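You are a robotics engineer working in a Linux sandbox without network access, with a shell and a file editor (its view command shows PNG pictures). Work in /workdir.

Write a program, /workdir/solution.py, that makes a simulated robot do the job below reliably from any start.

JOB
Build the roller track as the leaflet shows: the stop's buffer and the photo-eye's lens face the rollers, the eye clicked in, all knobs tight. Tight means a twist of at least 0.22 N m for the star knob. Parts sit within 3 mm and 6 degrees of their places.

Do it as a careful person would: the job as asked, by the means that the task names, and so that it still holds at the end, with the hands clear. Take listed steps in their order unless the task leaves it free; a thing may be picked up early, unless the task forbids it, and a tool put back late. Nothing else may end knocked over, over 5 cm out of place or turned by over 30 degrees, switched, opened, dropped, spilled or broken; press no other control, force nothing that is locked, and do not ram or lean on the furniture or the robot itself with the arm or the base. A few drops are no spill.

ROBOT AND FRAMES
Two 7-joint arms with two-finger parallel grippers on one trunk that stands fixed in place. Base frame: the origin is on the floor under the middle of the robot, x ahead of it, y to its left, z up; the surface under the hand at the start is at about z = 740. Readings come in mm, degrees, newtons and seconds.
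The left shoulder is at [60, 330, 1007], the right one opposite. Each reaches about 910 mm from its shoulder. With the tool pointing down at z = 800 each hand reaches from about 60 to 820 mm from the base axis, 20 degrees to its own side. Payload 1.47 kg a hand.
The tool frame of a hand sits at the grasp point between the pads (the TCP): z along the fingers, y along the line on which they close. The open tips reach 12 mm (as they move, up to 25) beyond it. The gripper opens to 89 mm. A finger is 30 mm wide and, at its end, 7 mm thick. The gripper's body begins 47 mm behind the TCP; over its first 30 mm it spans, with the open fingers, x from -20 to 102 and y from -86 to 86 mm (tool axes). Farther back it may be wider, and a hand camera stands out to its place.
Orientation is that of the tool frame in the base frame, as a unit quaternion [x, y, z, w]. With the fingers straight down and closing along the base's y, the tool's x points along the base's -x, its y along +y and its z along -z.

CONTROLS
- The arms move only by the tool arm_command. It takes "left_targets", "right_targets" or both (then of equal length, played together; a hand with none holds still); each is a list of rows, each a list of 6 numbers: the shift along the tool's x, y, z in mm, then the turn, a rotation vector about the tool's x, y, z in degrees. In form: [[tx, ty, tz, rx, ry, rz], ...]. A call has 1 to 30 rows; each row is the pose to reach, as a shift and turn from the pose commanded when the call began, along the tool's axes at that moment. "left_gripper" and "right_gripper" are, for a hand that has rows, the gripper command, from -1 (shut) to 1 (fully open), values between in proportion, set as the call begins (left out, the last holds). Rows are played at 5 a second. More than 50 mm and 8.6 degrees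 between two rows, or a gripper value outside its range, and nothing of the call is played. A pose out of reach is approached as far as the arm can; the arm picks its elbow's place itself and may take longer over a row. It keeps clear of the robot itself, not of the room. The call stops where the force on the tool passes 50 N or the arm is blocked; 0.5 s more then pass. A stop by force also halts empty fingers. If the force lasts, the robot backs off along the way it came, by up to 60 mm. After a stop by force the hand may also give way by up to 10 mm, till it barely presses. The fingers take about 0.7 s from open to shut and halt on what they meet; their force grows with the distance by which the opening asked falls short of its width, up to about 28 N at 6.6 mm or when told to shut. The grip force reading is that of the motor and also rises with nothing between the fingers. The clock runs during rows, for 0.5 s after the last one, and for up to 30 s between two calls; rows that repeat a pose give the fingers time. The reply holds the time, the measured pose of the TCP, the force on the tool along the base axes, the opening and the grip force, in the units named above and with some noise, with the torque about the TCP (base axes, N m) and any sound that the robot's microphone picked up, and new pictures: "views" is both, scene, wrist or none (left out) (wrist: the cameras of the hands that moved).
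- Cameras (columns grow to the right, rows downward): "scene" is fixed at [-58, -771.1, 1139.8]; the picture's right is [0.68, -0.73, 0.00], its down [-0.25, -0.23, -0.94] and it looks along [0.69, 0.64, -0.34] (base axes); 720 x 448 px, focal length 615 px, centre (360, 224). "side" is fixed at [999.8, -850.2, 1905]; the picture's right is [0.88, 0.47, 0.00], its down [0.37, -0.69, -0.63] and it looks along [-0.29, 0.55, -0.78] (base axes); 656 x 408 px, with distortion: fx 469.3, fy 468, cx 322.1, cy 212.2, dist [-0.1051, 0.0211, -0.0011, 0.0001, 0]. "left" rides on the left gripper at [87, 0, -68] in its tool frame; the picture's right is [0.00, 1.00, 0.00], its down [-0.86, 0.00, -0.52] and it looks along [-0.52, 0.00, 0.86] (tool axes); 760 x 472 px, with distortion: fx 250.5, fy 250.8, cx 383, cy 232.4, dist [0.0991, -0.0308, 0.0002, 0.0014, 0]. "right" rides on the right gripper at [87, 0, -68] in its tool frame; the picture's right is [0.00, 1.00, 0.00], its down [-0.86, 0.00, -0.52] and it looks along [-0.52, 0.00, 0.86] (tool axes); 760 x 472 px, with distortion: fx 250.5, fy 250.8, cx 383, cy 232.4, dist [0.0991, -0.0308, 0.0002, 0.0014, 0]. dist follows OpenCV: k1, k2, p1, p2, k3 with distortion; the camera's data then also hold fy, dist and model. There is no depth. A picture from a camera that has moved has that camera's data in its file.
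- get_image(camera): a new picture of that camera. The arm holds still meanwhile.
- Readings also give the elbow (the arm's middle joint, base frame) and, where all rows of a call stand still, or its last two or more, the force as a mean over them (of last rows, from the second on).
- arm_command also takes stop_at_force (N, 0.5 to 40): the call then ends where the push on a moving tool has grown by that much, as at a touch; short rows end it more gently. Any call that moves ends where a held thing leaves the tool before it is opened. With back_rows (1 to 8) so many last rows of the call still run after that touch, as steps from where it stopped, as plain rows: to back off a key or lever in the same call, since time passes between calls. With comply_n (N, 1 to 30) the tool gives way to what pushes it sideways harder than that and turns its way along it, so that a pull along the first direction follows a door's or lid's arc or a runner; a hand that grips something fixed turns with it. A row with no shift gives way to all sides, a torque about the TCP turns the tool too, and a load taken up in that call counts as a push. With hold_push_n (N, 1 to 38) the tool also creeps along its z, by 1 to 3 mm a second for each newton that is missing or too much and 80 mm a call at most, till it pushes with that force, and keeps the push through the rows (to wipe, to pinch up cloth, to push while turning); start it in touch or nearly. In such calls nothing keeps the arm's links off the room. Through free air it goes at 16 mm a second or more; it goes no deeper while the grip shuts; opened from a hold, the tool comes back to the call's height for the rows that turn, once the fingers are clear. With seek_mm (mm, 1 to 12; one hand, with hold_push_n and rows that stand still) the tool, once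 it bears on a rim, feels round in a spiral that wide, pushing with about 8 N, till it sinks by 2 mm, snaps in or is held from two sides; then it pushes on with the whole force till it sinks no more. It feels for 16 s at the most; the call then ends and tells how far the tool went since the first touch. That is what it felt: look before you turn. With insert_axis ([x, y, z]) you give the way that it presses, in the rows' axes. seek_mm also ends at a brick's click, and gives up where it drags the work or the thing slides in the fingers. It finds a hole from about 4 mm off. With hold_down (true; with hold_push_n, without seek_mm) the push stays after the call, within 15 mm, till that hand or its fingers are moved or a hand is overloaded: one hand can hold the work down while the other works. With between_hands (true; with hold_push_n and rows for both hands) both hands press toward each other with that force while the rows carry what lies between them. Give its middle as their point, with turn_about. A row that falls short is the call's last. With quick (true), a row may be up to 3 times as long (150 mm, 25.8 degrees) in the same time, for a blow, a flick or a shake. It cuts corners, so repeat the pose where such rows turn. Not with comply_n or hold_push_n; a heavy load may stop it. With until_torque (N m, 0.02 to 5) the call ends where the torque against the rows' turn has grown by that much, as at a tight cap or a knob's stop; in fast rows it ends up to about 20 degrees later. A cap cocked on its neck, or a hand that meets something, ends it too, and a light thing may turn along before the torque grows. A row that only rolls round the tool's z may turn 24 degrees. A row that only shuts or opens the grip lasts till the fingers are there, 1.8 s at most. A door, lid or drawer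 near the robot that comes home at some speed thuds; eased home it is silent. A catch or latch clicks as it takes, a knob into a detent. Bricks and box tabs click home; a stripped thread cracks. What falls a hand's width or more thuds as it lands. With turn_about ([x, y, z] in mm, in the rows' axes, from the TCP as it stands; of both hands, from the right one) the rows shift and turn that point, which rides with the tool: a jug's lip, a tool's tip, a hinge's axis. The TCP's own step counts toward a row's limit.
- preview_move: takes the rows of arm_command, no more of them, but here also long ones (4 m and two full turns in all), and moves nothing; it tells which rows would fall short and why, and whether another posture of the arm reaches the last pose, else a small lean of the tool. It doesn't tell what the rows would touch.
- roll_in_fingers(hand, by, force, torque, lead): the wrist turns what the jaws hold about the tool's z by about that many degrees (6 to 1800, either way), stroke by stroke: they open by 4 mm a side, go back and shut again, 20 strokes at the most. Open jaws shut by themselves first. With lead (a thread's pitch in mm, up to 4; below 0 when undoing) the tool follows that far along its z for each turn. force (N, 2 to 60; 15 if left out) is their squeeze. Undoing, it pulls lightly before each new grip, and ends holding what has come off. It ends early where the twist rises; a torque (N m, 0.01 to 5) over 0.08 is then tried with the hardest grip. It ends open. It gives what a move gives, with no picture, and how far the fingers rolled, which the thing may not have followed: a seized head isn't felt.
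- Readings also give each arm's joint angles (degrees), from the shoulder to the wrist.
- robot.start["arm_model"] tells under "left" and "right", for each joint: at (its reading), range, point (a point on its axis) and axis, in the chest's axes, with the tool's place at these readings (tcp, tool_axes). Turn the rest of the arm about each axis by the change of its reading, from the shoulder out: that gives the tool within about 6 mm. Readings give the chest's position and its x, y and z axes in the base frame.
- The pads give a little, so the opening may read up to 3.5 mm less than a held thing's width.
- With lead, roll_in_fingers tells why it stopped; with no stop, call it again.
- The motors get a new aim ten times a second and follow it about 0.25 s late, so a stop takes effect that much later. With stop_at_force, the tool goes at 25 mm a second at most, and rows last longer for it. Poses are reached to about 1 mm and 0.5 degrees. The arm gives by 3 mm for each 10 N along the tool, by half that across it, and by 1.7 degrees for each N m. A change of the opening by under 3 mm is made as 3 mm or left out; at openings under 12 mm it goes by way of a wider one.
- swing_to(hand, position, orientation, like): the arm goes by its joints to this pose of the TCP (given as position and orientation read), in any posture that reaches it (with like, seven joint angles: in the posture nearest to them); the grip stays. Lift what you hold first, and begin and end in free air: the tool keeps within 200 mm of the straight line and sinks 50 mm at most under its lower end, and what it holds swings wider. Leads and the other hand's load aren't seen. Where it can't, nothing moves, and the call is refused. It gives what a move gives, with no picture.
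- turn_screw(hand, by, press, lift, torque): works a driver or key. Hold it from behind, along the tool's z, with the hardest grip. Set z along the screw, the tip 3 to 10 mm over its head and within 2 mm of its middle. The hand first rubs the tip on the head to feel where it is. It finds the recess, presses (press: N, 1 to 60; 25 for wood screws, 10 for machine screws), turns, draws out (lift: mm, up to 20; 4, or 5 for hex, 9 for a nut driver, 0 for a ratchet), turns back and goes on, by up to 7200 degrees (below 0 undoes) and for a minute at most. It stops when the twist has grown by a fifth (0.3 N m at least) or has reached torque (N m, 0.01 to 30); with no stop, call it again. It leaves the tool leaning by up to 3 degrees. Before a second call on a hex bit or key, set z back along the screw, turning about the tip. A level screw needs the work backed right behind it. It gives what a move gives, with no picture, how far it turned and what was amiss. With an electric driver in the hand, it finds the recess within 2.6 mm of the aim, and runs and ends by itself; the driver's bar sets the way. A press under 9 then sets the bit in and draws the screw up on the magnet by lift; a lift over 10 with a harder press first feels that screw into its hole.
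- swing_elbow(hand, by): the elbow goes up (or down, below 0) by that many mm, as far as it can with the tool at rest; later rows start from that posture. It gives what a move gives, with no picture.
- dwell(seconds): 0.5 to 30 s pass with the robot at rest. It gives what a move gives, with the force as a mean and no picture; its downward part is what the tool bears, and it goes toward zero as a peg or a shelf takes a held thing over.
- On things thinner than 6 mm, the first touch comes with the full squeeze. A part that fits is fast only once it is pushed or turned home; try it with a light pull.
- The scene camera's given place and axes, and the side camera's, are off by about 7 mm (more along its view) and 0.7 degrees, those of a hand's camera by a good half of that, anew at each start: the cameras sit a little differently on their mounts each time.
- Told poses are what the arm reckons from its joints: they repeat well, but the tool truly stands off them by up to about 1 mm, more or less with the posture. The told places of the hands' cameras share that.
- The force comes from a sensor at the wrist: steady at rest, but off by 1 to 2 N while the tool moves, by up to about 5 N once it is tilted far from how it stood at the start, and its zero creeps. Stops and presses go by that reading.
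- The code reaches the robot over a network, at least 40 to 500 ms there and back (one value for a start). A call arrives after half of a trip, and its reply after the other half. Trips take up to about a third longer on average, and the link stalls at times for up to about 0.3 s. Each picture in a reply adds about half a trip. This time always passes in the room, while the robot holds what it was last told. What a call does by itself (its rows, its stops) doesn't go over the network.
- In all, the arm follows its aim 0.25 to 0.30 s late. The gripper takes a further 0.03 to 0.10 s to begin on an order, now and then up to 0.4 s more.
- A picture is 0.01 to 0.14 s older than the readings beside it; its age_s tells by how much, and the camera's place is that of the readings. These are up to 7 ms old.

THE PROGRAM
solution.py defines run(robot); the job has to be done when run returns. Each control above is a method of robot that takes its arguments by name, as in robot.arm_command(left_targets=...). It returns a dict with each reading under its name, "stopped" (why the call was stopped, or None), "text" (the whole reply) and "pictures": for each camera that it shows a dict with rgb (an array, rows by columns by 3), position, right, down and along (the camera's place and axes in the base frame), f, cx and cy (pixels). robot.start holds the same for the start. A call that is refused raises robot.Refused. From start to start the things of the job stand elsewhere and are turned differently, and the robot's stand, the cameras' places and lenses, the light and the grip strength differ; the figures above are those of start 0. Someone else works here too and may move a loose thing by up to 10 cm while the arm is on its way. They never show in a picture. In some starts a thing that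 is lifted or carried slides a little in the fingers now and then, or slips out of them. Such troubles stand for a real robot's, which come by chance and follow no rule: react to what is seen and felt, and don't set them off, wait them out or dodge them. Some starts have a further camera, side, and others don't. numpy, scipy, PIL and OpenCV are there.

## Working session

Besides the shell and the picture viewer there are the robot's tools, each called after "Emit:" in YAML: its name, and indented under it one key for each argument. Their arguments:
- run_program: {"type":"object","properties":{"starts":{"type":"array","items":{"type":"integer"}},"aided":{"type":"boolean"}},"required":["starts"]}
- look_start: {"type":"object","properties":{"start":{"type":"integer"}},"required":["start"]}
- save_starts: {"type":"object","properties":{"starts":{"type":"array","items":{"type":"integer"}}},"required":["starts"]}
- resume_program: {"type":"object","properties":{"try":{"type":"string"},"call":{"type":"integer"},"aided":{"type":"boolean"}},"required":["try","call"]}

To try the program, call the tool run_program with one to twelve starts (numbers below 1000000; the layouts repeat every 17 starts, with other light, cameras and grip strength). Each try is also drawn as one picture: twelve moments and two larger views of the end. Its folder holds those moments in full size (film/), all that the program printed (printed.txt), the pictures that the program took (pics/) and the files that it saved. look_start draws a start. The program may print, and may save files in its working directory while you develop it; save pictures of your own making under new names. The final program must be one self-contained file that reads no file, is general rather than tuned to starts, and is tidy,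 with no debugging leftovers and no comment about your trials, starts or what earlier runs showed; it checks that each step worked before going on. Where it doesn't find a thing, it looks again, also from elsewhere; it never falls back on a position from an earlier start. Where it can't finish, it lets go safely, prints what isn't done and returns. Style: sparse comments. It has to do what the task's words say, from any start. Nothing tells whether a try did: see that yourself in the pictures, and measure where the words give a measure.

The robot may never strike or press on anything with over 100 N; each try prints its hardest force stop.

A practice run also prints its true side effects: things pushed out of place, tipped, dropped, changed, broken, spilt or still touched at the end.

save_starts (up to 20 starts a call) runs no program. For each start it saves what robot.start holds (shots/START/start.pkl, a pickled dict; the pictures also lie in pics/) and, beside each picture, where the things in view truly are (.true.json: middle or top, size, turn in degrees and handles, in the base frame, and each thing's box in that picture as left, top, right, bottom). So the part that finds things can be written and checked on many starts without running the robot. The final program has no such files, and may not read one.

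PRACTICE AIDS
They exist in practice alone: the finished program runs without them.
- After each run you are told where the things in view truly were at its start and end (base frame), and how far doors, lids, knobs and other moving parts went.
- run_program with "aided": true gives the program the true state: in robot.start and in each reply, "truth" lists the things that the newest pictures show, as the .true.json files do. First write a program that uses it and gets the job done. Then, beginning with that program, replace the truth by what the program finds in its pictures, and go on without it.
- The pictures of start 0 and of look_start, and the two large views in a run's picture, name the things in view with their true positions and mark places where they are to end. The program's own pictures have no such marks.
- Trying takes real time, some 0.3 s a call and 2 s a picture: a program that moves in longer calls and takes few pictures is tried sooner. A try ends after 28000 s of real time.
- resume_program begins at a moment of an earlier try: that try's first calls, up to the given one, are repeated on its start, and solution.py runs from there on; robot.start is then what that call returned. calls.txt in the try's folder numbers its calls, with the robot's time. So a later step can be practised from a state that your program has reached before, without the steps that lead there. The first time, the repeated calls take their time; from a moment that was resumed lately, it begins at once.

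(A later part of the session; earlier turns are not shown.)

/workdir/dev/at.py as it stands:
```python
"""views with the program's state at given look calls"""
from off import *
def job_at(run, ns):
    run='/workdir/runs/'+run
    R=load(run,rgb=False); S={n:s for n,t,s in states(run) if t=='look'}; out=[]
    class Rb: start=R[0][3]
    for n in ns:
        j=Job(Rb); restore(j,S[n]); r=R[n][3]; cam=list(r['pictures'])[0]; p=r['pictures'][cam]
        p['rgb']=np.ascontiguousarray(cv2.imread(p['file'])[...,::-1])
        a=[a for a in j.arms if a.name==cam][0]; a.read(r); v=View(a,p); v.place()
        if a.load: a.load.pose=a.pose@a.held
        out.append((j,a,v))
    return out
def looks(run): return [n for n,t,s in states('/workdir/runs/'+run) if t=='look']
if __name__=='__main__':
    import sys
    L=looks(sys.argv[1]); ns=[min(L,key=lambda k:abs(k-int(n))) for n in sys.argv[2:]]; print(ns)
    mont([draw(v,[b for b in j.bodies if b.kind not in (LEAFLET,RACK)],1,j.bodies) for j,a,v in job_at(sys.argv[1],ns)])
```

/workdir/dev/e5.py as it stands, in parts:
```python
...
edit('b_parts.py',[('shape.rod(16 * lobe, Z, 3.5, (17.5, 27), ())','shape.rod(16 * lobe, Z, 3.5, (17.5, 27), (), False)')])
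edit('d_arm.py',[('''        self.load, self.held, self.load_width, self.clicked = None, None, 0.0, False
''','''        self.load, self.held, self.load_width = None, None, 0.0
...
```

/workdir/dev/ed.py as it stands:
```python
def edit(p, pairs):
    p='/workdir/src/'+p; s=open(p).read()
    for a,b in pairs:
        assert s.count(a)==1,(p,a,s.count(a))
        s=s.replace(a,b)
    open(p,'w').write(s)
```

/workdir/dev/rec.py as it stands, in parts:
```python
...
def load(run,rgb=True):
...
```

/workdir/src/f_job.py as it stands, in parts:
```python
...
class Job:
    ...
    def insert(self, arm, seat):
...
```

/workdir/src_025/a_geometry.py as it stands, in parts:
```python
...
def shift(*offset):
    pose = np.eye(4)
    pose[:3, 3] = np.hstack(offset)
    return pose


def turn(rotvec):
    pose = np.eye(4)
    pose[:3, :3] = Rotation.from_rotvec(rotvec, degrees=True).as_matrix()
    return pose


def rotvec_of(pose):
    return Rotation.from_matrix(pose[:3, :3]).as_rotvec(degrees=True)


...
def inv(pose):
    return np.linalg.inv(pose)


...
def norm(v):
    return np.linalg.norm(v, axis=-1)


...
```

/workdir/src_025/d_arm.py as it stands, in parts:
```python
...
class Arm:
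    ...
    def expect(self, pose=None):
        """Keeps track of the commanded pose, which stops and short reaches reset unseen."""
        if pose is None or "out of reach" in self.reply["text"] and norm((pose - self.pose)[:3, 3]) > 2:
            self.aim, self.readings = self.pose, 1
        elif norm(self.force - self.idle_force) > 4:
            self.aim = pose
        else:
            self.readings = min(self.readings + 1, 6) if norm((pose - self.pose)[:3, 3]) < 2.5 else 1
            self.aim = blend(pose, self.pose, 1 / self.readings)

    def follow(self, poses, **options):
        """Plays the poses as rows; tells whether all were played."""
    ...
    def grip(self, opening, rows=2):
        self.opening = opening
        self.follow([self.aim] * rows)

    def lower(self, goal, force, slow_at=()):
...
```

Emit:
run_program:
  starts: [2006,2007,2008,2009,2010,2011,2012,2013,2014]

```text
start 2006: the program ran to its end; ended at 1382 s after 592 calls; force stops 0; side effects: none; picture: runs/025_start2006/film.png
truly, at the start (base frame, mm): track frame middle [562.0, 77.0, 802.0], turned -91.0 degrees; steel roller middle [599.0, 388.0, 770.0], turned 8.0 degrees; rubber roller middle [799.0, 453.0, 759.0], turned -150.0 degrees; steel roller middle [480.0, 372.0, 770.0], turned 8.0 degrees; steel roller middle [658.0, 396.0, 770.0], turned 8.0 degrees; steel roller middle [539.0, 380.0, 770.0], turned 8.0 degrees; end stop middle [340.0, -146.0, 773.0], turned 178.0 degrees; guide rail middle [570.0, -495.0, 749.0], turned -3.0 degrees; spacer middle [508.0, -150.0, 756.0], turned -97.0 degrees; spacer middle [396.0, -112.0, 756.0], turned -71.0 degrees; guide rail middle [617.0, -232.0, 749.0], turned 180.0 degrees; spacer middle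 [589.0, -436.0, 756.0], turned 98.0 degrees; spacer middle [655.0, -326.0, 756.0], turned 77.0 degrees; photo-eye middle [689.0, -164.0, 750.0], turned -47.0 degrees; star knob middle [561.0, -134.0, 755.0], turned 72.0 degrees; star knob middle [597.0, -304.0, 755.0], turned 97.0 degrees
truly, at the end (base frame, mm): track frame middle [563.0, 77.0, 802.0], turned -91.0 degrees; steel roller middle [539.0, 37.0, 793.0], turned -91.0 degrees; rubber roller middle [539.0, 157.0, 793.0], turned -90.0 degrees; steel roller middle [541.0, 217.0, 793.0], turned 89.0 degrees; steel roller middle [539.0, -22.0, 793.0], turned 89.0 degrees; steel roller middle [540.0, 97.0, 793.0], turned 89.0 degrees; end stop middle [538.0, -71.0, 799.0], turned -91.0 degrees; guide rail middle [450.0, 98.0, 843.0], turned 89.0 degrees; spacer middle [448.0, 8.0, 818.0], turned -38.0 degrees; spacer middle [631.0, 187.0, 818.0], turned -42.0 degrees; guide rail middle [629.0, 97.0, 843.0], turned -91.0 degrees; spacer middle [451.0, 188.0, 818.0], turned 158.0 degrees; spacer middle [628.0, 6.0, 818.0], turned 76.0 degrees; photo-eye middle [666.0, -42.0, 813.0], turned -90.0 degrees; star knob middle [630.0, 186.0, 867.0], turned 108.0 degrees; star knob middle [628.0, 6.0, 867.0], turned 103.0 degrees
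Step 12 of 17: the guide rail slipped out.
Step 13 of 17: the guide rail slipped out.

start 2007: the program ran to its end; ended at 1167 s after 599 calls; force stops 0; side effects: none; picture: runs/025_start2007/film.png
truly, at the start (base frame, mm): track frame middle [564.0, 64.0, 802.0], turned -87.0 degrees; steel roller middle [550.0, 411.0, 770.0], turned -11.0 degrees; rubber roller middle [748.0, 419.0, 762.0], turned -68.0 degrees; steel roller middle [432.0, 434.0, 770.0], turned -11.0 degrees; steel roller middle [609.0, 400.0, 770.0], turned -11.0 degrees; steel roller middle [491.0, 423.0, 770.0], turned -11.0 degrees; end stop middle [385.0, 101.0, 773.0], turned 9.0 degrees; guide rail middle [500.0, -164.0, 749.0], turned 3.0 degrees; spacer middle [685.0, -315.0, 756.0], turned 62.0 degrees; spacer middle [696.0, -200.0, 756.0], turned -4.0 degrees; guide rail middle [519.0, -251.0, 749.0], turned 13.0 degrees; spacer middle [343.0, -243.0, 756.0], turned 59.0 degrees; spacer middle [428.0, -408.0, 756.0], turned 118.0 degrees; photo-eye middle [422.0, -336.0, 750.0], turned 7.0 degrees; star knob middle [426.0, -468.0, 755.0], turned 91.0 degrees; star knob middle [624.0, -359.0, 755.0], turned 81.0 degrees
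truly, at the end (base frame, mm): track frame middle [564.0, 64.0, 802.0], turned -87.0 degrees; steel roller middle [540.0, 82.0, 793.0], turned -87.0 degrees; rubber roller middle [536.0, 142.0, 793.0], turned -87.0 degrees; steel roller middle [545.0, -37.0, 793.0], turned -87.0 degrees; steel roller middle [534.0, 202.0, 793.0], turned -87.0 degrees; steel roller middle [543.0, 23.0, 793.0], turned -87.0 degrees; end stop middle [548.0, -86.0, 799.0], turned -87.0 degrees; guide rail middle [451.0, 78.0, 843.0], turned 93.0 degrees; spacer middle [625.0, 177.0, 818.0], turned 110.0 degrees; spacer middle [446.0, 168.0, 818.0], turned 17.0 degrees; guide rail middle [630.0, 88.0, 843.0], turned 93.0 degrees; spacer middle [634.0, -3.0, 818.0], turned 47.0 degrees; spacer middle [455.0, -12.0, 818.0], turned 137.0 degrees; photo-eye middle [674.0, -49.0, 813.0], turned -87.0 degrees; star knob middle [454.0, -12.0, 867.0], turned 114.0 degrees; star knob middle [446.0, 168.0, 867.0], turned 109.0 degrees
Step 7 of 17: the photo-eye was not where it had been.
Step 11 of 17: the spacer slipped out.

start 2008: the program ran to its end; ended at 1215 s after 613 calls; force stops 0; side effects: none; picture: runs/025_start2008/film.png
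truly, at the start (base frame, mm): track frame middle [509.0, -55.0, 802.0], turned -87.0 degrees; steel roller middle [591.0, 312.0, 770.0], turned -4.0 degrees; rubber roller middle [808.0, 249.0, 762.0], turned -93.0 degrees; steel roller middle [397.0, 322.0, 759.0], turned 179.0 degrees; steel roller middle [651.0, 309.0, 770.0], turned -4.0 degrees; steel roller middle [532.0, 316.0, 770.0], turned -4.0 degrees; end stop middle [341.0, 22.0, 773.0], turned 178.0 degrees; guide rail middle [506.0, -288.0, 749.0], turned 1.0 degrees; spacer middle [742.0, -524.0, 756.0], turned 49.0 degrees; spacer middle [338.0, -219.0, 756.0], turned 75.0 degrees; guide rail middle [502.0, -356.0, 749.0], turned 4.0 degrees; spacer middle [719.0, -371.0, 756.0], turned 160.0 degrees; spacer middle [642.0, -486.0, 756.0], turned -7.0 degrees; photo-eye middle [665.0, -571.0, 750.0], turned 83.0 degrees; star knob middle [428.0, -467.0, 755.0], turned 14.0 degrees; star knob middle [791.0, -361.0, 755.0], turned 166.0 degrees
truly, at the end (base frame, mm): track frame middle [509.0, -55.0, 802.0], turned -87.0 degrees; steel roller middle [485.0, -36.0, 793.0], turned 93.0 degrees; rubber roller middle [481.0, 24.0, 793.0], turned -87.0 degrees; steel roller middle [492.0, -155.0, 793.0], turned -87.0 degrees; steel roller middle [488.0, -96.0, 793.0], turned -87.0 degrees; steel roller middle [478.0, 84.0, 793.0], turned -87.0 degrees; end stop middle [493.0, -205.0, 799.0], turned -87.0 degrees; guide rail middle [574.0, -30.0, 843.0], turned 93.0 degrees; spacer middle [400.0, -131.0, 818.0], turned 79.0 degrees; spacer middle [570.0, 59.0, 818.0], turned 93.0 degrees; guide rail middle [395.0, -41.0, 843.0], turned 93.0 degrees; spacer middle [390.0, 49.0, 818.0], turned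 133.0 degrees; spacer middle [580.0, -121.0, 818.0], turned 12.0 degrees; photo-eye middle [620.0, -167.0, 813.0], turned -87.0 degrees; star knob middle [579.0, -121.0, 867.0], turned 26.0 degrees; star knob middle [399.0, -130.0, 867.0], turned -64.0 degrees
Step 6 of 17: the guide rail slipped out.
Step 11 of 17: the spacer was not where it had been.

start 2009: the program ran to its end; ended at 1554 s after 699 calls; force stops 0; side effects: none; picture: runs/025_start2009/film.png
truly, at the start (base frame, mm): track frame middle [694.0, 10.0, 802.0], turned -91.0 degrees; steel roller middle [625.0, 325.0, 770.0], turned 0.0 degrees; rubber roller middle [814.0, 358.0, 759.0], turned 172.0 degrees; steel roller middle [505.0, 325.0, 770.0], turned 0.0 degrees; steel roller middle [685.0, 325.0, 770.0], turned 0.0 degrees; steel roller middle [565.0, 325.0, 770.0], turned 0.0 degrees; end stop middle [536.0, 77.0, 773.0], turned 0.0 degrees; guide rail middle [624.0, -239.0, 749.0], turned 1.0 degrees; spacer middle [518.0, -73.0, 756.0], turned 108.0 degrees; spacer middle [817.0, -229.0, 756.0], turned 24.0 degrees; guide rail middle [696.0, -316.0, 749.0], turned 2.0 degrees; spacer middle [634.0, -477.0, 756.0], turned -115.0 degrees; spacer middle [519.0, -461.0, 756.0], turned 41.0 degrees; photo-eye middle [501.0, -339.0, 750.0], turned 66.0 degrees; star knob middle [440.0, -119.0, 755.0], turned 43.0 degrees; star knob middle [811.0, -425.0, 755.0], turned -21.0 degrees
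truly, at the end (base frame, mm): track frame middle [694.0, 11.0, 802.0], turned -91.0 degrees; steel roller middle [671.0, 31.0, 793.0], turned 89.0 degrees; rubber roller middle [671.0, 91.0, 793.0], turned 89.0 degrees; steel roller middle [669.0, -89.0, 793.0], turned 89.0 degrees; steel roller middle [673.0, 151.0, 793.0], turned 89.0 degrees; steel roller middle [670.0, -28.0, 793.0], turned 89.0 degrees; end stop middle [669.0, -138.0, 799.0], turned -91.0 degrees; guide rail middle [581.0, 33.0, 843.0], turned 89.0 degrees; spacer middle [762.0, 120.0, 818.0], turned 107.0 degrees; spacer middle [760.0, -61.0, 818.0], turned 9.0 degrees; guide rail middle [760.0, 31.0, 843.0], turned 89.0 degrees; spacer middle [582.0, 122.0, 818.0], turned -116.0 degrees; spacer middle [579.0, -57.0, 818.0], turned 85.0 degrees; photo-eye middle [796.0, -109.0, 813.0], turned -91.0 degrees; star knob middle [762.0, 120.0, 867.0], turned 47.0 degrees; star knob middle [579.0, -58.0, 867.0], turned -17.0 degrees
Step 12 of 17: the guide rail slipped out.
Step 14 of 17: the hand did not get there.
Step 14 of 17: the hand did not get there.

start 2010: the program ran to its end; ended at 1151 s after 578 calls; force stops 0; side effects: none; picture: runs/025_start2010/film.png
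truly, at the start (base frame, mm): track frame middle [634.0, 138.0, 802.0], turned -95.0 degrees; steel roller middle [563.0, 492.0, 770.0], turned -1.0 degrees; rubber roller middle [683.0, 489.0, 770.0], turned -1.0 degrees; steel roller middle [443.0, 495.0, 770.0], turned -1.0 degrees; steel roller middle [386.0, 507.0, 759.0], turned 175.0 degrees; steel roller middle [503.0, 493.0, 770.0], turned -1.0 degrees; end stop middle [431.0, 164.0, 773.0], turned -11.0 degrees; guide rail middle [570.0, -99.0, 749.0], turned 3.0 degrees; spacer middle [412.0, -26.0, 756.0], turned -72.0 degrees; spacer middle [560.0, -374.0, 756.0], turned -170.0 degrees; guide rail middle [524.0, -190.0, 749.0], turned -7.0 degrees; spacer middle [759.0, -77.0, 756.0], turned 59.0 degrees; spacer middle [552.0, -332.0, 756.0], turned -134.0 degrees; photo-eye middle [719.0, -160.0, 750.0], turned -132.0 degrees; star knob middle [625.0, -277.0, 755.0], turned -4.0 degrees; star knob middle [442.0, -315.0, 755.0], turned 66.0 degrees
truly, at the end (base frame, mm): track frame middle [634.0, 138.0, 802.0], turned -95.0 degrees; steel roller middle [603.0, 40.0, 793.0], turned 85.0 degrees; rubber roller middle [617.0, 219.0, 793.0], turned -95.0 degrees; steel roller middle [613.0, 159.0, 793.0], turned -95.0 degrees; steel roller middle [622.0, 279.0, 793.0], turned 85.0 degrees; steel roller middle [608.0, 100.0, 793.0], turned 85.0 degrees; end stop middle [599.0, -9.0, 799.0], turned -95.0 degrees; guide rail middle [702.0, 152.0, 843.0], turned -95.0 degrees; spacer middle [710.0, 242.0, 818.0], turned -1.0 degrees; spacer middle [531.0, 256.0, 818.0], turned -37.0 degrees; guide rail middle [523.0, 168.0, 843.0], turned 85.0 degrees; spacer middle [695.0, 63.0, 818.0], turned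 84.0 degrees; spacer middle [516.0, 78.0, 818.0], turned -124.0 degrees; photo-eye middle [729.0, 12.0, 813.0], turned -94.0 degrees; star knob middle [530.0, 256.0, 867.0], turned 45.0 degrees; star knob middle [516.0, 77.0, 867.0], turned 84.0 degrees

start 2011: the program ran to its end; ended at 1194 s after 576 calls; force stops 0; side effects: none; picture: runs/025_start2011/film.png
truly, at the start (base frame, mm): track frame middle [592.0, 84.0, 802.0], turned -92.0 degrees; steel roller middle [644.0, 388.0, 770.0], turned 6.0 degrees; rubber roller middle [763.0, 400.0, 770.0], turned 6.0 degrees; steel roller middle [524.0, 376.0, 770.0], turned 6.0 degrees; steel roller middle [703.0, 394.0, 770.0], turned 6.0 degrees; steel roller middle [584.0, 382.0, 770.0], turned 6.0 degrees; end stop middle [413.0, 47.0, 773.0], turned 5.0 degrees; guide rail middle [533.0, -202.0, 749.0], turned 177.0 degrees; spacer middle [449.0, -256.0, 756.0], turned -109.0 degrees; spacer middle [719.0, -201.0, 756.0], turned -116.0 degrees; guide rail middle [615.0, -264.0, 749.0], turned 0.0 degrees; spacer middle [463.0, -407.0, 756.0], turned 140.0 degrees; spacer middle [699.0, -127.0, 756.0], turned 97.0 degrees; photo-eye middle [751.0, -388.0, 750.0], turned -74.0 degrees; star knob middle [531.0, -318.0, 755.0], turned -153.0 degrees; star knob middle [500.0, -144.0, 755.0], turned 15.0 degrees
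truly, at the end (base frame, mm): track frame middle [592.0, 84.0, 802.0], turned -92.0 degrees; steel roller middle [570.0, 105.0, 793.0], turned 88.0 degrees; rubber roller middle [571.0, 165.0, 793.0], turned -92.0 degrees; steel roller middle [565.0, -14.0, 793.0], turned -92.0 degrees; steel roller middle [574.0, 226.0, 793.0], turned -92.0 degrees; steel roller middle [568.0, 45.0, 793.0], turned -92.0 degrees; end stop middle [563.0, -64.0, 799.0], turned -92.0 degrees; guide rail middle [659.0, 103.0, 843.0], turned 88.0 degrees; spacer middle [476.0, 19.0, 818.0], turned -96.0 degrees; spacer middle [663.0, 192.0, 818.0], turned -44.0 degrees; guide rail middle [480.0, 109.0, 843.0], turned 88.0 degrees; spacer middle [484.0, 199.0, 818.0], turned -154.0 degrees; spacer middle [656.0, 12.0, 818.0], turned 80.0 degrees; photo-eye middle [692.0, -37.0, 813.0], turned -92.0 degrees; star knob middle [656.0, 12.0, 867.0], turned -150.0 degrees; star knob middle [663.0, 192.0, 867.0], turned 50.0 degrees

start 2012: the program ran to its end; ended at 1306 s after 597 calls; force stops 0; side effects: none; picture: runs/025_start2012/film.png
truly, at the start (base frame, mm): track frame middle [621.0, 12.0, 802.0], turned -94.0 degrees; steel roller middle [591.0, 338.0, 770.0], turned -15.0 degrees; rubber roller middle [706.0, 306.0, 770.0], turned -15.0 degrees; steel roller middle [475.0, 370.0, 770.0], turned -15.0 degrees; steel roller middle [648.0, 322.0, 770.0], turned -15.0 degrees; steel roller middle [533.0, 354.0, 770.0], turned -15.0 degrees; end stop middle [409.0, -71.0, 773.0], turned -4.0 degrees; guide rail middle [566.0, -246.0, 749.0], turned 5.0 degrees; spacer middle [743.0, -400.0, 756.0], turned -146.0 degrees; spacer middle [659.0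, -195.0, 756.0], turned -175.0 degrees; guide rail middle [567.0, -321.0, 749.0], turned -6.0 degrees; spacer middle [439.0, -437.0, 756.0], turned -178.0 degrees; spacer middle [397.0, -275.0, 756.0], turned -75.0 degrees; photo-eye middle [847.0, -272.0, 750.0], turned -74.0 degrees; star knob middle [691.0, -486.0, 755.0], turned -139.0 degrees; star knob middle [558.0, -414.0, 755.0], turned 133.0 degrees
truly, at the end (base frame, mm): track frame middle [621.0, 12.0, 802.0], turned -94.0 degrees; steel roller middle [599.0, 33.0, 793.0], turned -94.0 degrees; rubber roller middle [602.0, 94.0, 793.0], turned -94.0 degrees; steel roller middle [593.0, -87.0, 793.0], turned 86.0 degrees; steel roller middle [606.0, 154.0, 793.0], turned -94.0 degrees; steel roller middle [597.0, -26.0, 793.0], turned -94.0 degrees; end stop middle [589.0, -135.0, 799.0], turned -94.0 degrees; guide rail middle [688.0, 28.0, 843.0], turned 87.0 degrees; spacer middle [695.0, 119.0, 818.0], turned -165.0 degrees; spacer middle [504.0, -51.0, 818.0], turned 87.0 degrees; guide rail middle [510.0, 38.0, 843.0], turned 86.0 degrees; spacer middle [683.0, -61.0, 818.0], turned -152.0 degrees; spacer middle [515.0, 129.0, 818.0], turned -78.0 degrees; photo-eye middle [718.0, -112.0, 813.0], turned -93.0 degrees; star knob middle [683.0, -62.0, 867.0], turned -119.0 degrees; star knob middle [515.0, 129.0, 867.0], turned 176.0 degrees
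Step 7 of 17: the photo-eye is held the wrong way round.

start 2013: the program ran to its end; ended at 1221 s after 551 calls; force stops 0; side effects: none; picture: runs/025_start2013/film.png
truly, at the start (base frame, mm): track frame middle [625.0, -21.0, 802.0], turned -88.0 degrees; steel roller middle [561.0, 337.0, 770.0], turned 5.0 degrees; rubber roller middle [681.0, 347.0, 770.0], turned 5.0 degrees; steel roller middle [442.0, 327.0, 770.0], turned 5.0 degrees; steel roller middle [772.0, 344.0, 759.0], turned -5.0 degrees; steel roller middle [502.0, 332.0, 770.0], turned 5.0 degrees; end stop middle [434.0, 74.0, 773.0], turned 11.0 degrees; guide rail middle [557.0, -257.0, 749.0], turned 0.0 degrees; spacer middle [408.0, -397.0, 756.0], turned -73.0 degrees; spacer middle [558.0, -396.0, 756.0], turned 45.0 degrees; guide rail middle [570.0, -299.0, 749.0], turned 0.0 degrees; spacer middle [590.0, -558.0, 756.0], turned -54.0 degrees; spacer middle [759.0, -295.0, 756.0], turned -127.0 degrees; photo-eye middle [835.0, -204.0, 750.0], turned -68.0 degrees; star knob middle [466.0, -390.0, 755.0], turned 115.0 degrees; star knob middle [458.0, -461.0, 755.0], turned -143.0 degrees
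truly, at the end (base frame, mm): track frame middle [625.0, -21.0, 802.0], turned -88.0 degrees; steel roller middle [605.0, -122.0, 793.0], turned 92.0 degrees; rubber roller middle [598.0, 57.0, 793.0], turned 92.0 degrees; steel roller middle [603.0, -62.0, 793.0], turned 92.0 degrees; steel roller middle [597.0, 117.0, 793.0], turned -88.0 degrees; steel roller middle [602.0, -2.0, 793.0], turned 92.0 degrees; end stop middle [606.0, -171.0, 799.0], turned -88.0 degrees; guide rail middle [691.0, 1.0, 843.0], turned 92.0 degrees; spacer middle [694.0, -90.0, 818.0], turned -71.0 degrees; spacer middle [508.0, 85.0, 818.0], turned 152.0 degrees; guide rail middle [512.0, -6.0, 843.0], turned 92.0 degrees; spacer middle [688.0, 91.0, 818.0], turned 8.0 degrees; spacer middle [514.0, -96.0, 818.0], turned -134.0 degrees; photo-eye middle [733.0, -136.0, 813.0], turned -88.0 degrees; star knob middle [514.0, -95.0, 867.0], turned 137.0 degrees; star knob middle [508.0, 85.0, 867.0], turned -104.0 degrees
Step 8 of 17: the fingers missed the spacer.

start 2014: the program ran to its end; ended at 1301 s after 624 calls; force stops 0; side effects: none; picture: runs/025_start2014/film.png
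truly, at the start (base frame, mm): track frame middle [582.0, -11.0, 802.0], turned -89.0 degrees; steel roller middle [513.0, 328.0, 770.0], turned -7.0 degrees; rubber roller middle [720.0, 304.0, 762.0], turned -100.0 degrees; steel roller middle [394.0, 343.0, 770.0], turned -7.0 degrees; steel roller middle [573.0, 321.0, 770.0], turned -7.0 degrees; steel roller middle [454.0, 336.0, 770.0], turned -7.0 degrees; end stop middle [396.0, 15.0, 773.0], turned 165.0 degrees; guide rail middle [565.0, -236.0, 749.0], turned -4.0 degrees; spacer middle [369.0, -113.0, 756.0], turned -101.0 degrees; spacer middle [559.0, -429.0, 756.0], turned 131.0 degrees; guide rail middle [609.0, -348.0, 749.0], turned -175.0 degrees; spacer middle [407.0, -551.0, 756.0], turned -129.0 degrees; spacer middle [646.0, -427.0, 756.0], turned 150.0 degrees; photo-eye middle [502.0, -483.0, 750.0], turned 7.0 degrees; star knob middle [599.0, -519.0, 755.0], turned -41.0 degrees; star knob middle [431.0, -322.0, 755.0], turned 140.0 degrees
truly, at the end (base frame, mm): track frame middle [582.0, -11.0, 802.0], turned -89.0 degrees; steel roller middle [560.0, -52.0, 793.0], turned -89.0 degrees; rubber roller middle [557.0, 68.0, 793.0], turned -89.0 degrees; steel roller middle [558.0, 128.0, 793.0], turned -89.0 degrees; steel roller middle [560.0, -112.0, 793.0], turned -89.0 degrees; steel roller middle [559.0, 8.0, 793.0], turned 91.0 degrees; end stop middle [560.0, -160.0, 799.0], turned -89.0 degrees; guide rail middle [649.0, 10.0, 843.0], turned 90.0 degrees; spacer middle [468.0, 98.0, 818.0], turned -41.0 degrees; spacer middle [470.0, -82.0, 818.0], turned 176.0 degrees; guide rail middle [469.0, 8.0, 843.0], turned -89.0 degrees; spacer middle [650.0, -81.0, 818.0],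 turned -104.0 degrees; spacer middle [647.0, 100.0, 818.0], turned -149.0 degrees; photo-eye middle [688.0, -128.0, 813.0], turned -89.0 degrees; star knob middle [467.0, 98.0, 867.0], turned -1.0 degrees; star knob middle [469.0, -82.0, 867.0], turned 143.0 degrees
Step 2 of 17: the steel roller is not held as it should be.
```

View /workdir/runs/025_start2009/film.png

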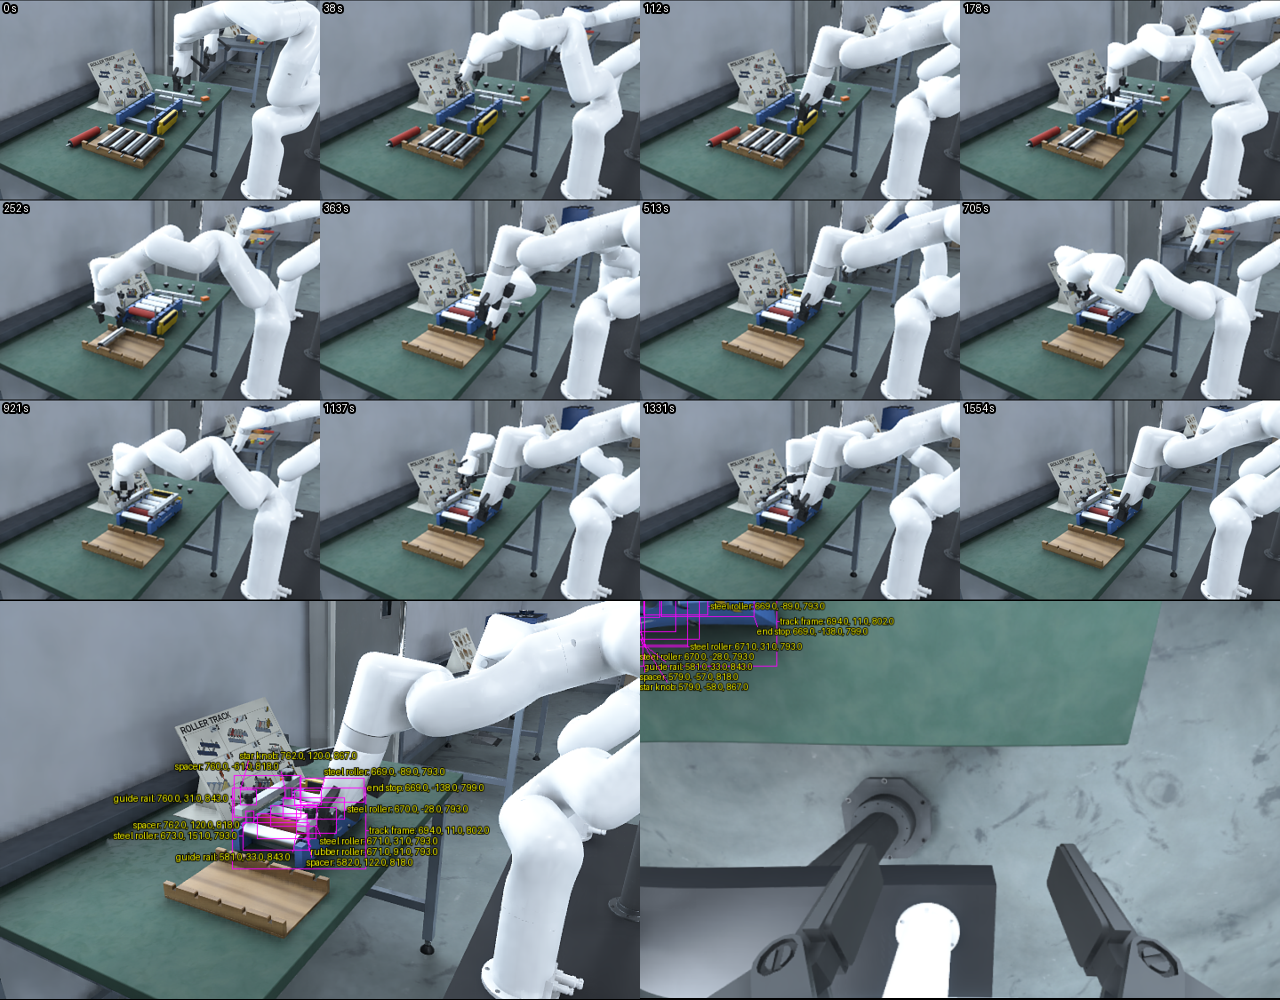

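```bash
cd /workdir && cp solution.py /workdir/final_025.py && cat runs/025_start2009/printed.txt; grep -h "did not get there" runs/0*/log.txt | head; grep -l "did not get there" runs/0*/log.txt; ls runs/025_start2009; ls runs/025_start2009/pics | grep png | tail -60 | tr '\n' ' '
```

```text
Step 12 of 17: the guide rail slipped out.
Step 14 of 17: the hand did not get there.
Step 14 of 17: the hand did not get there.
[511 1116] SETBACK the hand did not get there
[469 853] SETBACK the hand did not get there
[503 968] SETBACK the hand did not get there
[491 932] SETBACK the hand did not get there
[417 861] SETBACK the hand did not get there
[331 897] SETBACK the hand did not get there
[164 384] SETBACK the hand did not get there
[460 923] SETBACK the hand did not get there
runs/012_start81/log.txt
runs/012_start82/log.txt
runs/012_start83/log.txt
runs/012_start84/log.txt
runs/014_start133/log.txt
runs/016_start138/log.txt
runs/019_start163/log.txt
runs/019_start167/log.txt
calls.txt
film
film.png
pics
printed.txt
solution.py
247_right.png 249_right.png 254_right.png 257_right.png 260_right.png 264_right.png 266_right.png 272_right.png 274_right.png 277_right.png 285_right.png 288_right.png 290_right.png 292_right.png 295_right.png 300_right.png 303_right.png 308_right.png 310_right.png 313_right.png 318_right.png 320_right.png 325_right.png 330_right.png 333_left.png 337_left.png 341_left.png 343_left.png 348_left.png 350_left.png 399_left.png 437_left.png 458_right.png 461_right.png 465_right.png 467_right.png 472_right.png 475_right.png 576_right.png 579_right.png 583_right.png 585_right.png 590_right.png 592_right.png 642_right.png 645_right.png 649_right.png 651_right.png 656_right.png 661_right.png 666_right.png 671_right.png 676_right.png 682_right.png 687_right.png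 692_right.png 697_right.png 702_right.png 707_right.png 709_right.png 
```

```bash
cd /workdir && for r in 019_start163 019_start167 014_start133; do echo == $r; grep -B7 -A7 "did not get there" runs/$r/log.txt | grep -v " ? " | sed 's/  */ /g' | cut -c1-220; done
```

```text
== 019_start163
[155 361] route right [ 487.93 -456.56 830.83] inward 0 height 800 gap 10.92 19
[157 368] support photo-eye [0. 0. 0. 0.] [-0. -0. -0.]
[157 368] seen photo-eye 0.98 [-0.15 0.67 -0. ] [0. 0. 0.15]
[160 373] close 0.85 [-0.18 0.27 -0.03] [-0. 0. -0.07]
[161 374] gripped 30.00 [-0.28 -0.41 0.07] [-0.84 -0.24 0.25]
[162 376] route right [370. 125.79 832.78] inward 0 height 950 gap 18.76 35
[164 384] text right hand out of reach, approached as far as the arm can: row 3 (row 3: the arm would meet the other arm; short by 9.0 mm and 0.0 degrees)
[164 384] SETBACK the hand did not get there
[166 387] elbow right [ 47. 60. 42. 46. -46. 121. -16.]
[167 389] route right [424.21 165. 832.78] inward 0 height 800 gap 12.00 18
[169 394] load 0.81 [0.88 0. 0.18] [-0.02 -0.32 0.01]
== 019_start167
[428 841] turned 143.89 118.70 37.80 [ 8.3 -3.3 1.9] [0.08 0.18 0.1 ] False
[433 854] turned 143.59 118.20 38.10 [ 8. -5. 0.9] [ 0. -0.04 0.1 ] False
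[438 866] turned 143.46 117.70 36.80 [10.8 -4.4 1.1] [-0.02 0.3 0.12] False
[443 878] turned 143.73 117.20 38.10 [11. -5.2 0.9] [0.07 0.19 0.11] False
[448 890] turned 143.56 116.71 37.10 [12.8 -6.8 0.9] [-0.01 0.12 0.11] False
[453 903] turned 143.28 116.21 37.80 [15.7 -7.6 1.3] [-0.04 0.09 0.13] False
[458 916] turned 143.77 115.71 36.80 [16.6 -6.3 1.3] [-0.13 -0.24 0.2 ] False
[460 923] SETBACK the hand did not get there
[462 925] strokes left [ 0. 30. -0.] -130 144
[462 925] route left [728.91 44.1 925.81] inward 0 height 800 gap 2.30 1
[464 927] frame 0.83 [ 0.1 -0.01 0.07] [-0. 0. 0.]
[469 936] turned 143.61 115.21 38.10 [ 5.8 -2.7 1.1] [0.14 0.26 0.09] False
[474 949] turned 143.82 114.71 36.80 [ 8.6 -5.2 0.7] [0.1 0.13 0.08] False
[479 961] turned 143.60 114.21 38.10 [ 7. -3.8 0.9] [0.13 0.1 0.08] False
[484 974] turned 143.57 113.71 37.10 [ 7.6 -4.1 1.3] [0.08 0.11 0.05] False
== 014_start133
[385 781] turned 140.15 118.23 37.20 [3.9 0.6 1.9] [ 0.04 -0.02 0.01] False
[390 793] turned 140.00 117.74 38.10 [2.3 2.4 2.2] [0.05 0.02 0. ] False
[395 806] turned 139.95 117.25 36.70 [2.4 2. 1.6] [ 0.07 0.08 -0.01] False
[400 818] turned 139.91 116.77 38.10 [1.4 2.2 1.8] [ 0.02 0.02 -0.02] False
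[405 830] turned 139.89 116.28 37.20 [4.9 1.6 0.9] [-0.03 0.04 0.02] False
[410 843] turned 139.85 115.80 37.60 [2. 3.7 2.2] [ 0.1 0.22 -0.04] False
[415 855] turned 139.28 115.31 37.60 [0.4 6.5 1.9] [ 0.12 0.1 -0.01] False
[417 861] SETBACK the hand did not get there
[419 863] strokes left [ 0. 30. -0.] -130 144
[419 863] route left [730.74 42.25 925.42] inward 0 height 800 gap 4.40 1
[421 865] frame 0.85 [-0.09 0.16 0.05] [-0. 0. 0.]
[426 875] turned 144.15 114.81 38.10 [0.6 2.2 2.3] [ 0.04 0.07 -0.06] False
[431 887] turned 144.14 114.31 36.70 [1.1 2.7 1.5] [ 0.05 0.09 -0.01] False
[436 899] turned 144.13 113.81 38.10 [2.2 1.6 0.8] [ 0.1 0.06 -0.02] False
[441 911] turned 143.99 113.31 37.60 [0.2 2.7 1.9] [0.01 0.1 0.01] False
```

```bash
cd /workdir/dev && cat > t27.py <<'E'
from at import *
import sys
run,a,b=sys.argv[1],int(sys.argv[2]),int(sys.argv[3]); side=sys.argv[4]
R=load('/workdir/runs/'+run,rgb=False)
C=None
for n,name,kw,r in R[a:b]:
    if not isinstance(r,dict): continue
    P=shift(r[side+'_position']); P[:3,:3]=Rotation.from_quat(r[side+'_orientation']).as_matrix()
    rows=kw.get(side+'_targets')
    if C is None: C=P
    elif rows: C=C@shift(rows[-1][:3])@turn(rows[-1][3:])
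    t=[l for l in r['text'].split('\n') if 'reach' in l or 'stop' in l]
    print(n,name[:4],len(rows or []),P[:3,3],'meas-cmd',(P-C)[:3,3],rotvec_of(P@inv(C)),'F',np.array(r[side+'_force']),np.round(r[side+'_joint angles']).astype(int),(t or [''])[0][:140])
E
python3 t27.py 019_start167 422 470 left | sed 's/  */ /g'
```

```text
422 arm_ 15 [730.9 45.2 930.8] meas-cmd [0. 0. 0.] [-0. -0. 0.] F [0.3 0.7 0.3] [ 23 60 26 39 -53 84 93] 
423 arm_ 1 [730.8 45.3 930.6] meas-cmd [-0.1 0.1 -0.2] [ 0.01 0.04 -0.15] F [0.2 0.7 0.5] [ 23 60 26 39 -53 84 93] 
424 arm_ 2 [729.4 44.3 918.7] meas-cmd [ 0.44 0.13 -1.16] [ 0. 0.02 -0.03] F [-0.1 0.6 0.4] [ 23 60 26 41 -53 83 94] 
425 arm_ 6 [728.8 43.9 894.3] meas-cmd [-0.07 -0.2 -0.72] [ 0.04 -0.1 -0.02] F [-0.1 0.6 0.5] [ 22 60 26 45 -53 80 96] 
426 arm_ 2 [730.2 42.1 895.1] meas-cmd [ 1.33 -2. 0.08] [-0.12 -0.14 -0.32] F [ 3.7 -2.5 0.5] [ 22 60 26 45 -53 80 96] 
427 arm_ 1 [730.2 42.1 895.1] meas-cmd [ 1.33 -2. 1.28] [-0.14 -0.15 -0.22] F [ 3.1 -2.2 2. ] [ 22 60 26 45 -53 80 96] 
428 arm_ 18 [736.3 56.8 894.7] meas-cmd [ 2.06 -0.65 0.88] [-0.24 0.3 -0.01] F [ 8.3 -3.3 1.9] [-12 74 72 47 -39 75 -65] 
429 arm_ 1 [736.3 56.8 894.6] meas-cmd [ 2.06 -0.65 0.78] [-0.14 0.24 0.09] F [0. 0.3 1. ] [-11 74 72 47 -39 75 -65] 
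430 arm_ 19 [728.9 44.2 893.7] meas-cmd [ 0.53 -0.31 -0.45] [ 0.09 0.07 -0.22] F [0.2 0.6 0.7] [ 23 60 23 46 -51 79 96] 
431 arm_ 2 [730.6 42.4 893.8] meas-cmd [ 2.23 -2.11 -0.35] [-0.07 -0.22 -0.57] F [ 8.4 -4.2 0.7] [ 23 60 24 45 -51 79 96] 
432 arm_ 1 [730.6 42.4 893.8] meas-cmd [ 2.23 -2.11 0.85] [-0.07 -0.22 -0.57] F [ 8.1 -3.9 0.7] [ 23 60 24 45 -51 79 96] 
433 arm_ 18 [736. 56.4 893.1] meas-cmd [ 2.26 -1.46 0.15] [-0.19 0.1 0.3 ] F [ 8. -5. 0.9] [-12 73 70 48 -37 74 -66] 
434 arm_ 1 [736.1 56.3 893. ] meas-cmd [ 2.36 -1.56 0.05] [-0.19 0.1 0.3 ] F [-0.1 0.5 0.9] [-11 74 70 48 -37 74 -66] 
435 arm_ 19 [728.3 44. 893.1] meas-cmd [ 0.24 -0.69 -0.49] [-0.1 -0. -0.33] F [0.2 0.8 0.7] [ 23 59 20 47 -48 78 95] 
436 arm_ 2 [730.1 42.2 893.4] meas-cmd [ 2.04 -2.49 -0.19] [-0.36 -0.37 -0.24] F [ 8.4 -3.9 0.6] [ 24 59 20 46 -48 78 95] 
437 arm_ 1 [730.2 42.2 893.4] meas-cmd [ 2.14 -2.49 1.01] [-0.45 -0.17 -0.21] F [ 6. -3.8 0.6] [ 24 59 20 46 -48 78 95] 
438 arm_ 18 [736.3 57. 893. ] meas-cmd [ 2.86 -1.04 0.6 ] [-0.04 0.3 0.46] F [10.8 -4.4 1.1] [-11 72 68 48 -35 73 -66] 
439 arm_ 1 [736.3 57. 893. ] meas-cmd [ 2.86 -1.04 0.6 ] [-0.04 0.3 0.46] F [0.1 0.3 0.8] [-11 73 68 48 -35 73 -66] 
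440 arm_ 19 [728.3 44.2 892.8] meas-cmd [ 0.51 -0.59 -0.16] [ 0.04 -0.02 -0.27] F [0.3 0.7 0.6] [ 25 58 17 48 -46 76 95] 
441 arm_ 2 [729.9 42.1 893.1] meas-cmd [ 2.11 -2.69 0.14] [-0.24 -0.28 -0.27] F [ 8.4 -3.9 0.7] [ 25 59 17 46 -46 77 95] 
442 arm_ 1 [729.9 42.1 893.1] meas-cmd [ 2.11 -2.69 1.34] [-0.18 -0.41 -0.23] F [ 8. -3.7 0.6] [ 25 59 17 46 -46 77 95] 
443 arm_ 18 [736.2 56.9 892.5] meas-cmd [ 3.02 -1.23 0.72] [-0.22 0.09 0.23] F [11. -5.2 0.9] [-11 72 67 48 -33 72 -67] 
444 arm_ 1 [736.3 56.8 892.5] meas-cmd [ 3.12 -1.33 0.72] [-0.22 0.09 0.23] F [0. 0.3 1. ] [-11 72 67 48 -33 73 -67] 
445 arm_ 19 [728.1 44.9 892.5] meas-cmd [0.57 0.02 0.19] [ 0.03 0.21 -0.22] F [0.4 0.7 0.5] [ 26 58 14 47 -43 76 94] 
446 arm_ 2 [730.6 42.7 893. ] meas-cmd [ 3.07 -2.18 0.69] [-0.08 -0.09 -0.3 ] F [ 8.6 -4.1 0.7] [ 26 59 14 46 -43 76 94] 
447 arm_ 1 [730.6 42.7 892.9] meas-cmd [ 3.06 -2.18 1.79] [-0.03 -0.19 -0.31] F [ 8.4 -4.1 0.7] [ 26 59 14 46 -43 76 94] 
448 arm_ 18 [736. 56.5 892.6] meas-cmd [ 3.07 -1.72 1.47] [-0.32 0.04 0.41] F [12.8 -6.8 0.9] [-11 71 65 49 -32 72 -67] 
449 arm_ 1 [736.1 56.4 892.6] meas-cmd [ 3.17 -1.82 1.47] [-0.32 0.04 0.41] F [-0.1 0.3 0.9] [-11 71 65 49 -32 72 -67] 
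450 arm_ 19 [726. 44.7 890.6] meas-cmd [ 0.35 -1.28 0.33] [ 0.03 0.09 -0.16] F [ 1.3 -1.5 0.3] [ 27 57 12 49 -42 75 94] 
451 arm_ 2 [728.6 41. 891.8] meas-cmd [ 2.95 -4.98 1.53] [-0.47 -0.45 -0.79] F [ 16.6 -10.7 0.7] [ 26 57 12 49 -42 74 94] 
452 arm_ 1 [728.6 41. 891.8] meas-cmd [ 2.95 -4.98 2.73] [-0.47 -0.45 -0.79] F [ 15.8 -10.3 0.6] [ 27 57 12 49 -42 74 94] 
453 arm_ 18 [736.3 58.7 891.1] meas-cmd [ 5.16 -0.58 1.96] [-0.16 0.01 0.56] F [15.7 -7.6 1.3] [-11 70 63 49 -30 72 -68] 
454 arm_ 1 [736.4 58.7 891. ] meas-cmd [ 5.26 -0.58 1.86] [-0.16 0.01 0.56] F [0. 0.3 1. ] [-10 70 63 48 -30 72 -68] 
455 arm_ 19 [725.4 45. 889.8] meas-cmd [1.89 0.26 0.39] [-0.01 0.08 0.17] F [ 4.5 -1.1 0.2] [ 29 56 7 50 -38 73 93] 
456 arm_ 2 [728.1 40.6 890.5] meas-cmd [ 4.59 -4.14 1.09] [-0.45 -0.66 -0.8 ] F [15.5 -8.8 0.8] [ 29 56 7 50 -38 72 93] 
457 arm_ 1 [728.1 40.6 890.5] meas-cmd [ 4.59 -4.15 2.29] [-0.45 -0.66 -0.8 ] F [15.7 -8.9 0.7] [ 29 56 7 50 -38 72 93] 
458 arm_ 18 [736. 59.5 890.1] meas-cmd [6.97 1.46 1.85] [-0.18 0.01 0.78] F [16.6 -6.3 1.3] [-11 70 62 50 -29 71 -68] 
459 arm_ 1 [736.1 59.5 889.9] meas-cmd [7.07 1.46 1.65] [-0.41 0.14 0.92] F [-0.1 0.2 1. ] [-11 70 62 49 -29 71 -68] 
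460 arm_ 19 [723.4 42.7 889.2] meas-cmd [ 1.81 -0.04 0.16] [ 0.01 0.24 -0. ] F [ 4.7 -1.6 -0.3] [ 30 56 5 51 -36 72 92] 
461 arm_ 2 [723.4 42.7 889.2] meas-cmd [ 1.81 -0.04 0.16] [0.16 0.19 0.01] F [ 4.8 -1.8 -0.5] [ 30 56 5 51 -36 72 92] 
462 arm_ 4 [721.9 42.4 938.7] meas-cmd [ 0.44 0.01 -0.33] [ 0.11 0.44 -0.21] F [ 0.4 -0.1 0. ] [ 31 55 5 45 -35 79 89] 
463 arm_ 2 [729. 43.8 926.1] meas-cmd [ 0.43 -0.28 -0.1 ] [ 0.07 0.11 -0.18] F [0.3 0.6 0.7] [ 30 57 4 43 -34 78 90] 
464 arm_ 1 [729. 43.8 926.3] meas-cmd [ 0.43 -0.28 0.1 ] [ 0.07 0.11 -0.18] F [0.2 0.6 0.8] [ 30 57 4 43 -34 78 90] 
465 arm_ 2 [728.9 43.7 916. ] meas-cmd [ 0.35 -0.47 0.06] [ 0.04 -0.11 -0.16] F [0.1 0.5 0.9] [ 30 57 4 45 -35 76 90] 
466 arm_ 6 [729.2 44.4 890.9] meas-cmd [0.58 0.19 0.01] [ 0.03 -0.19 -0.15] F [0.2 0.9 0.7] [ 30 58 4 48 -35 73 92] 
467 arm_ 2 [730. 42.3 891.5] meas-cmd [ 1.38 -1.91 0.61] [ 0.03 -0.31 -0.39] F [ 3.7 -1.4 0.8] [ 30 58 4 47 -35 73 92] 
468 arm_ 1 [729.9 42.3 891.5] meas-cmd [ 1.28 -1.91 1.81] [-0.1 -0.37 -0.32] F [ 4.2 -1.8 0.7] [ 30 58 4 47 -35 73 92] 
469 arm_ 18 [735.8 56.5 890.9] meas-cmd [ 1.84 -1.07 1.21] [-0.02 0.26 0.18] F [ 5.8 -2.7 1.1] [-10 70 61 49 -28 71 -68] 
```

```bash
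cd /workdir/dev && cat > /tmp/e4.py <<'E'
import sys; sys.path.insert(0,'/workdir/dev')
from ed import edit
edit('d_arm.py',[
('''        """Keeps track of the commanded pose, which stops and short reaches reset unseen."""
''','''        """Keeps track of the commanded pose, which stops and short reaches reset unseen."""
        anchored = self.opening == 0 and not self.load
'''),
('''        elif norm(self.force - self.idle_force) > 4:
''','''        elif anchored or norm(self.force - self.idle_force) > 4:
'''),
('''        self.opening = opening
        self.follow([self.aim] * rows)
''','''        self.opening, aim = opening, self.aim
        if self.follow([aim] * rows):
            self.aim = aim
''')])
E
python3 /tmp/e4.py && python3 build.py dev
```

```text
(no output)
```

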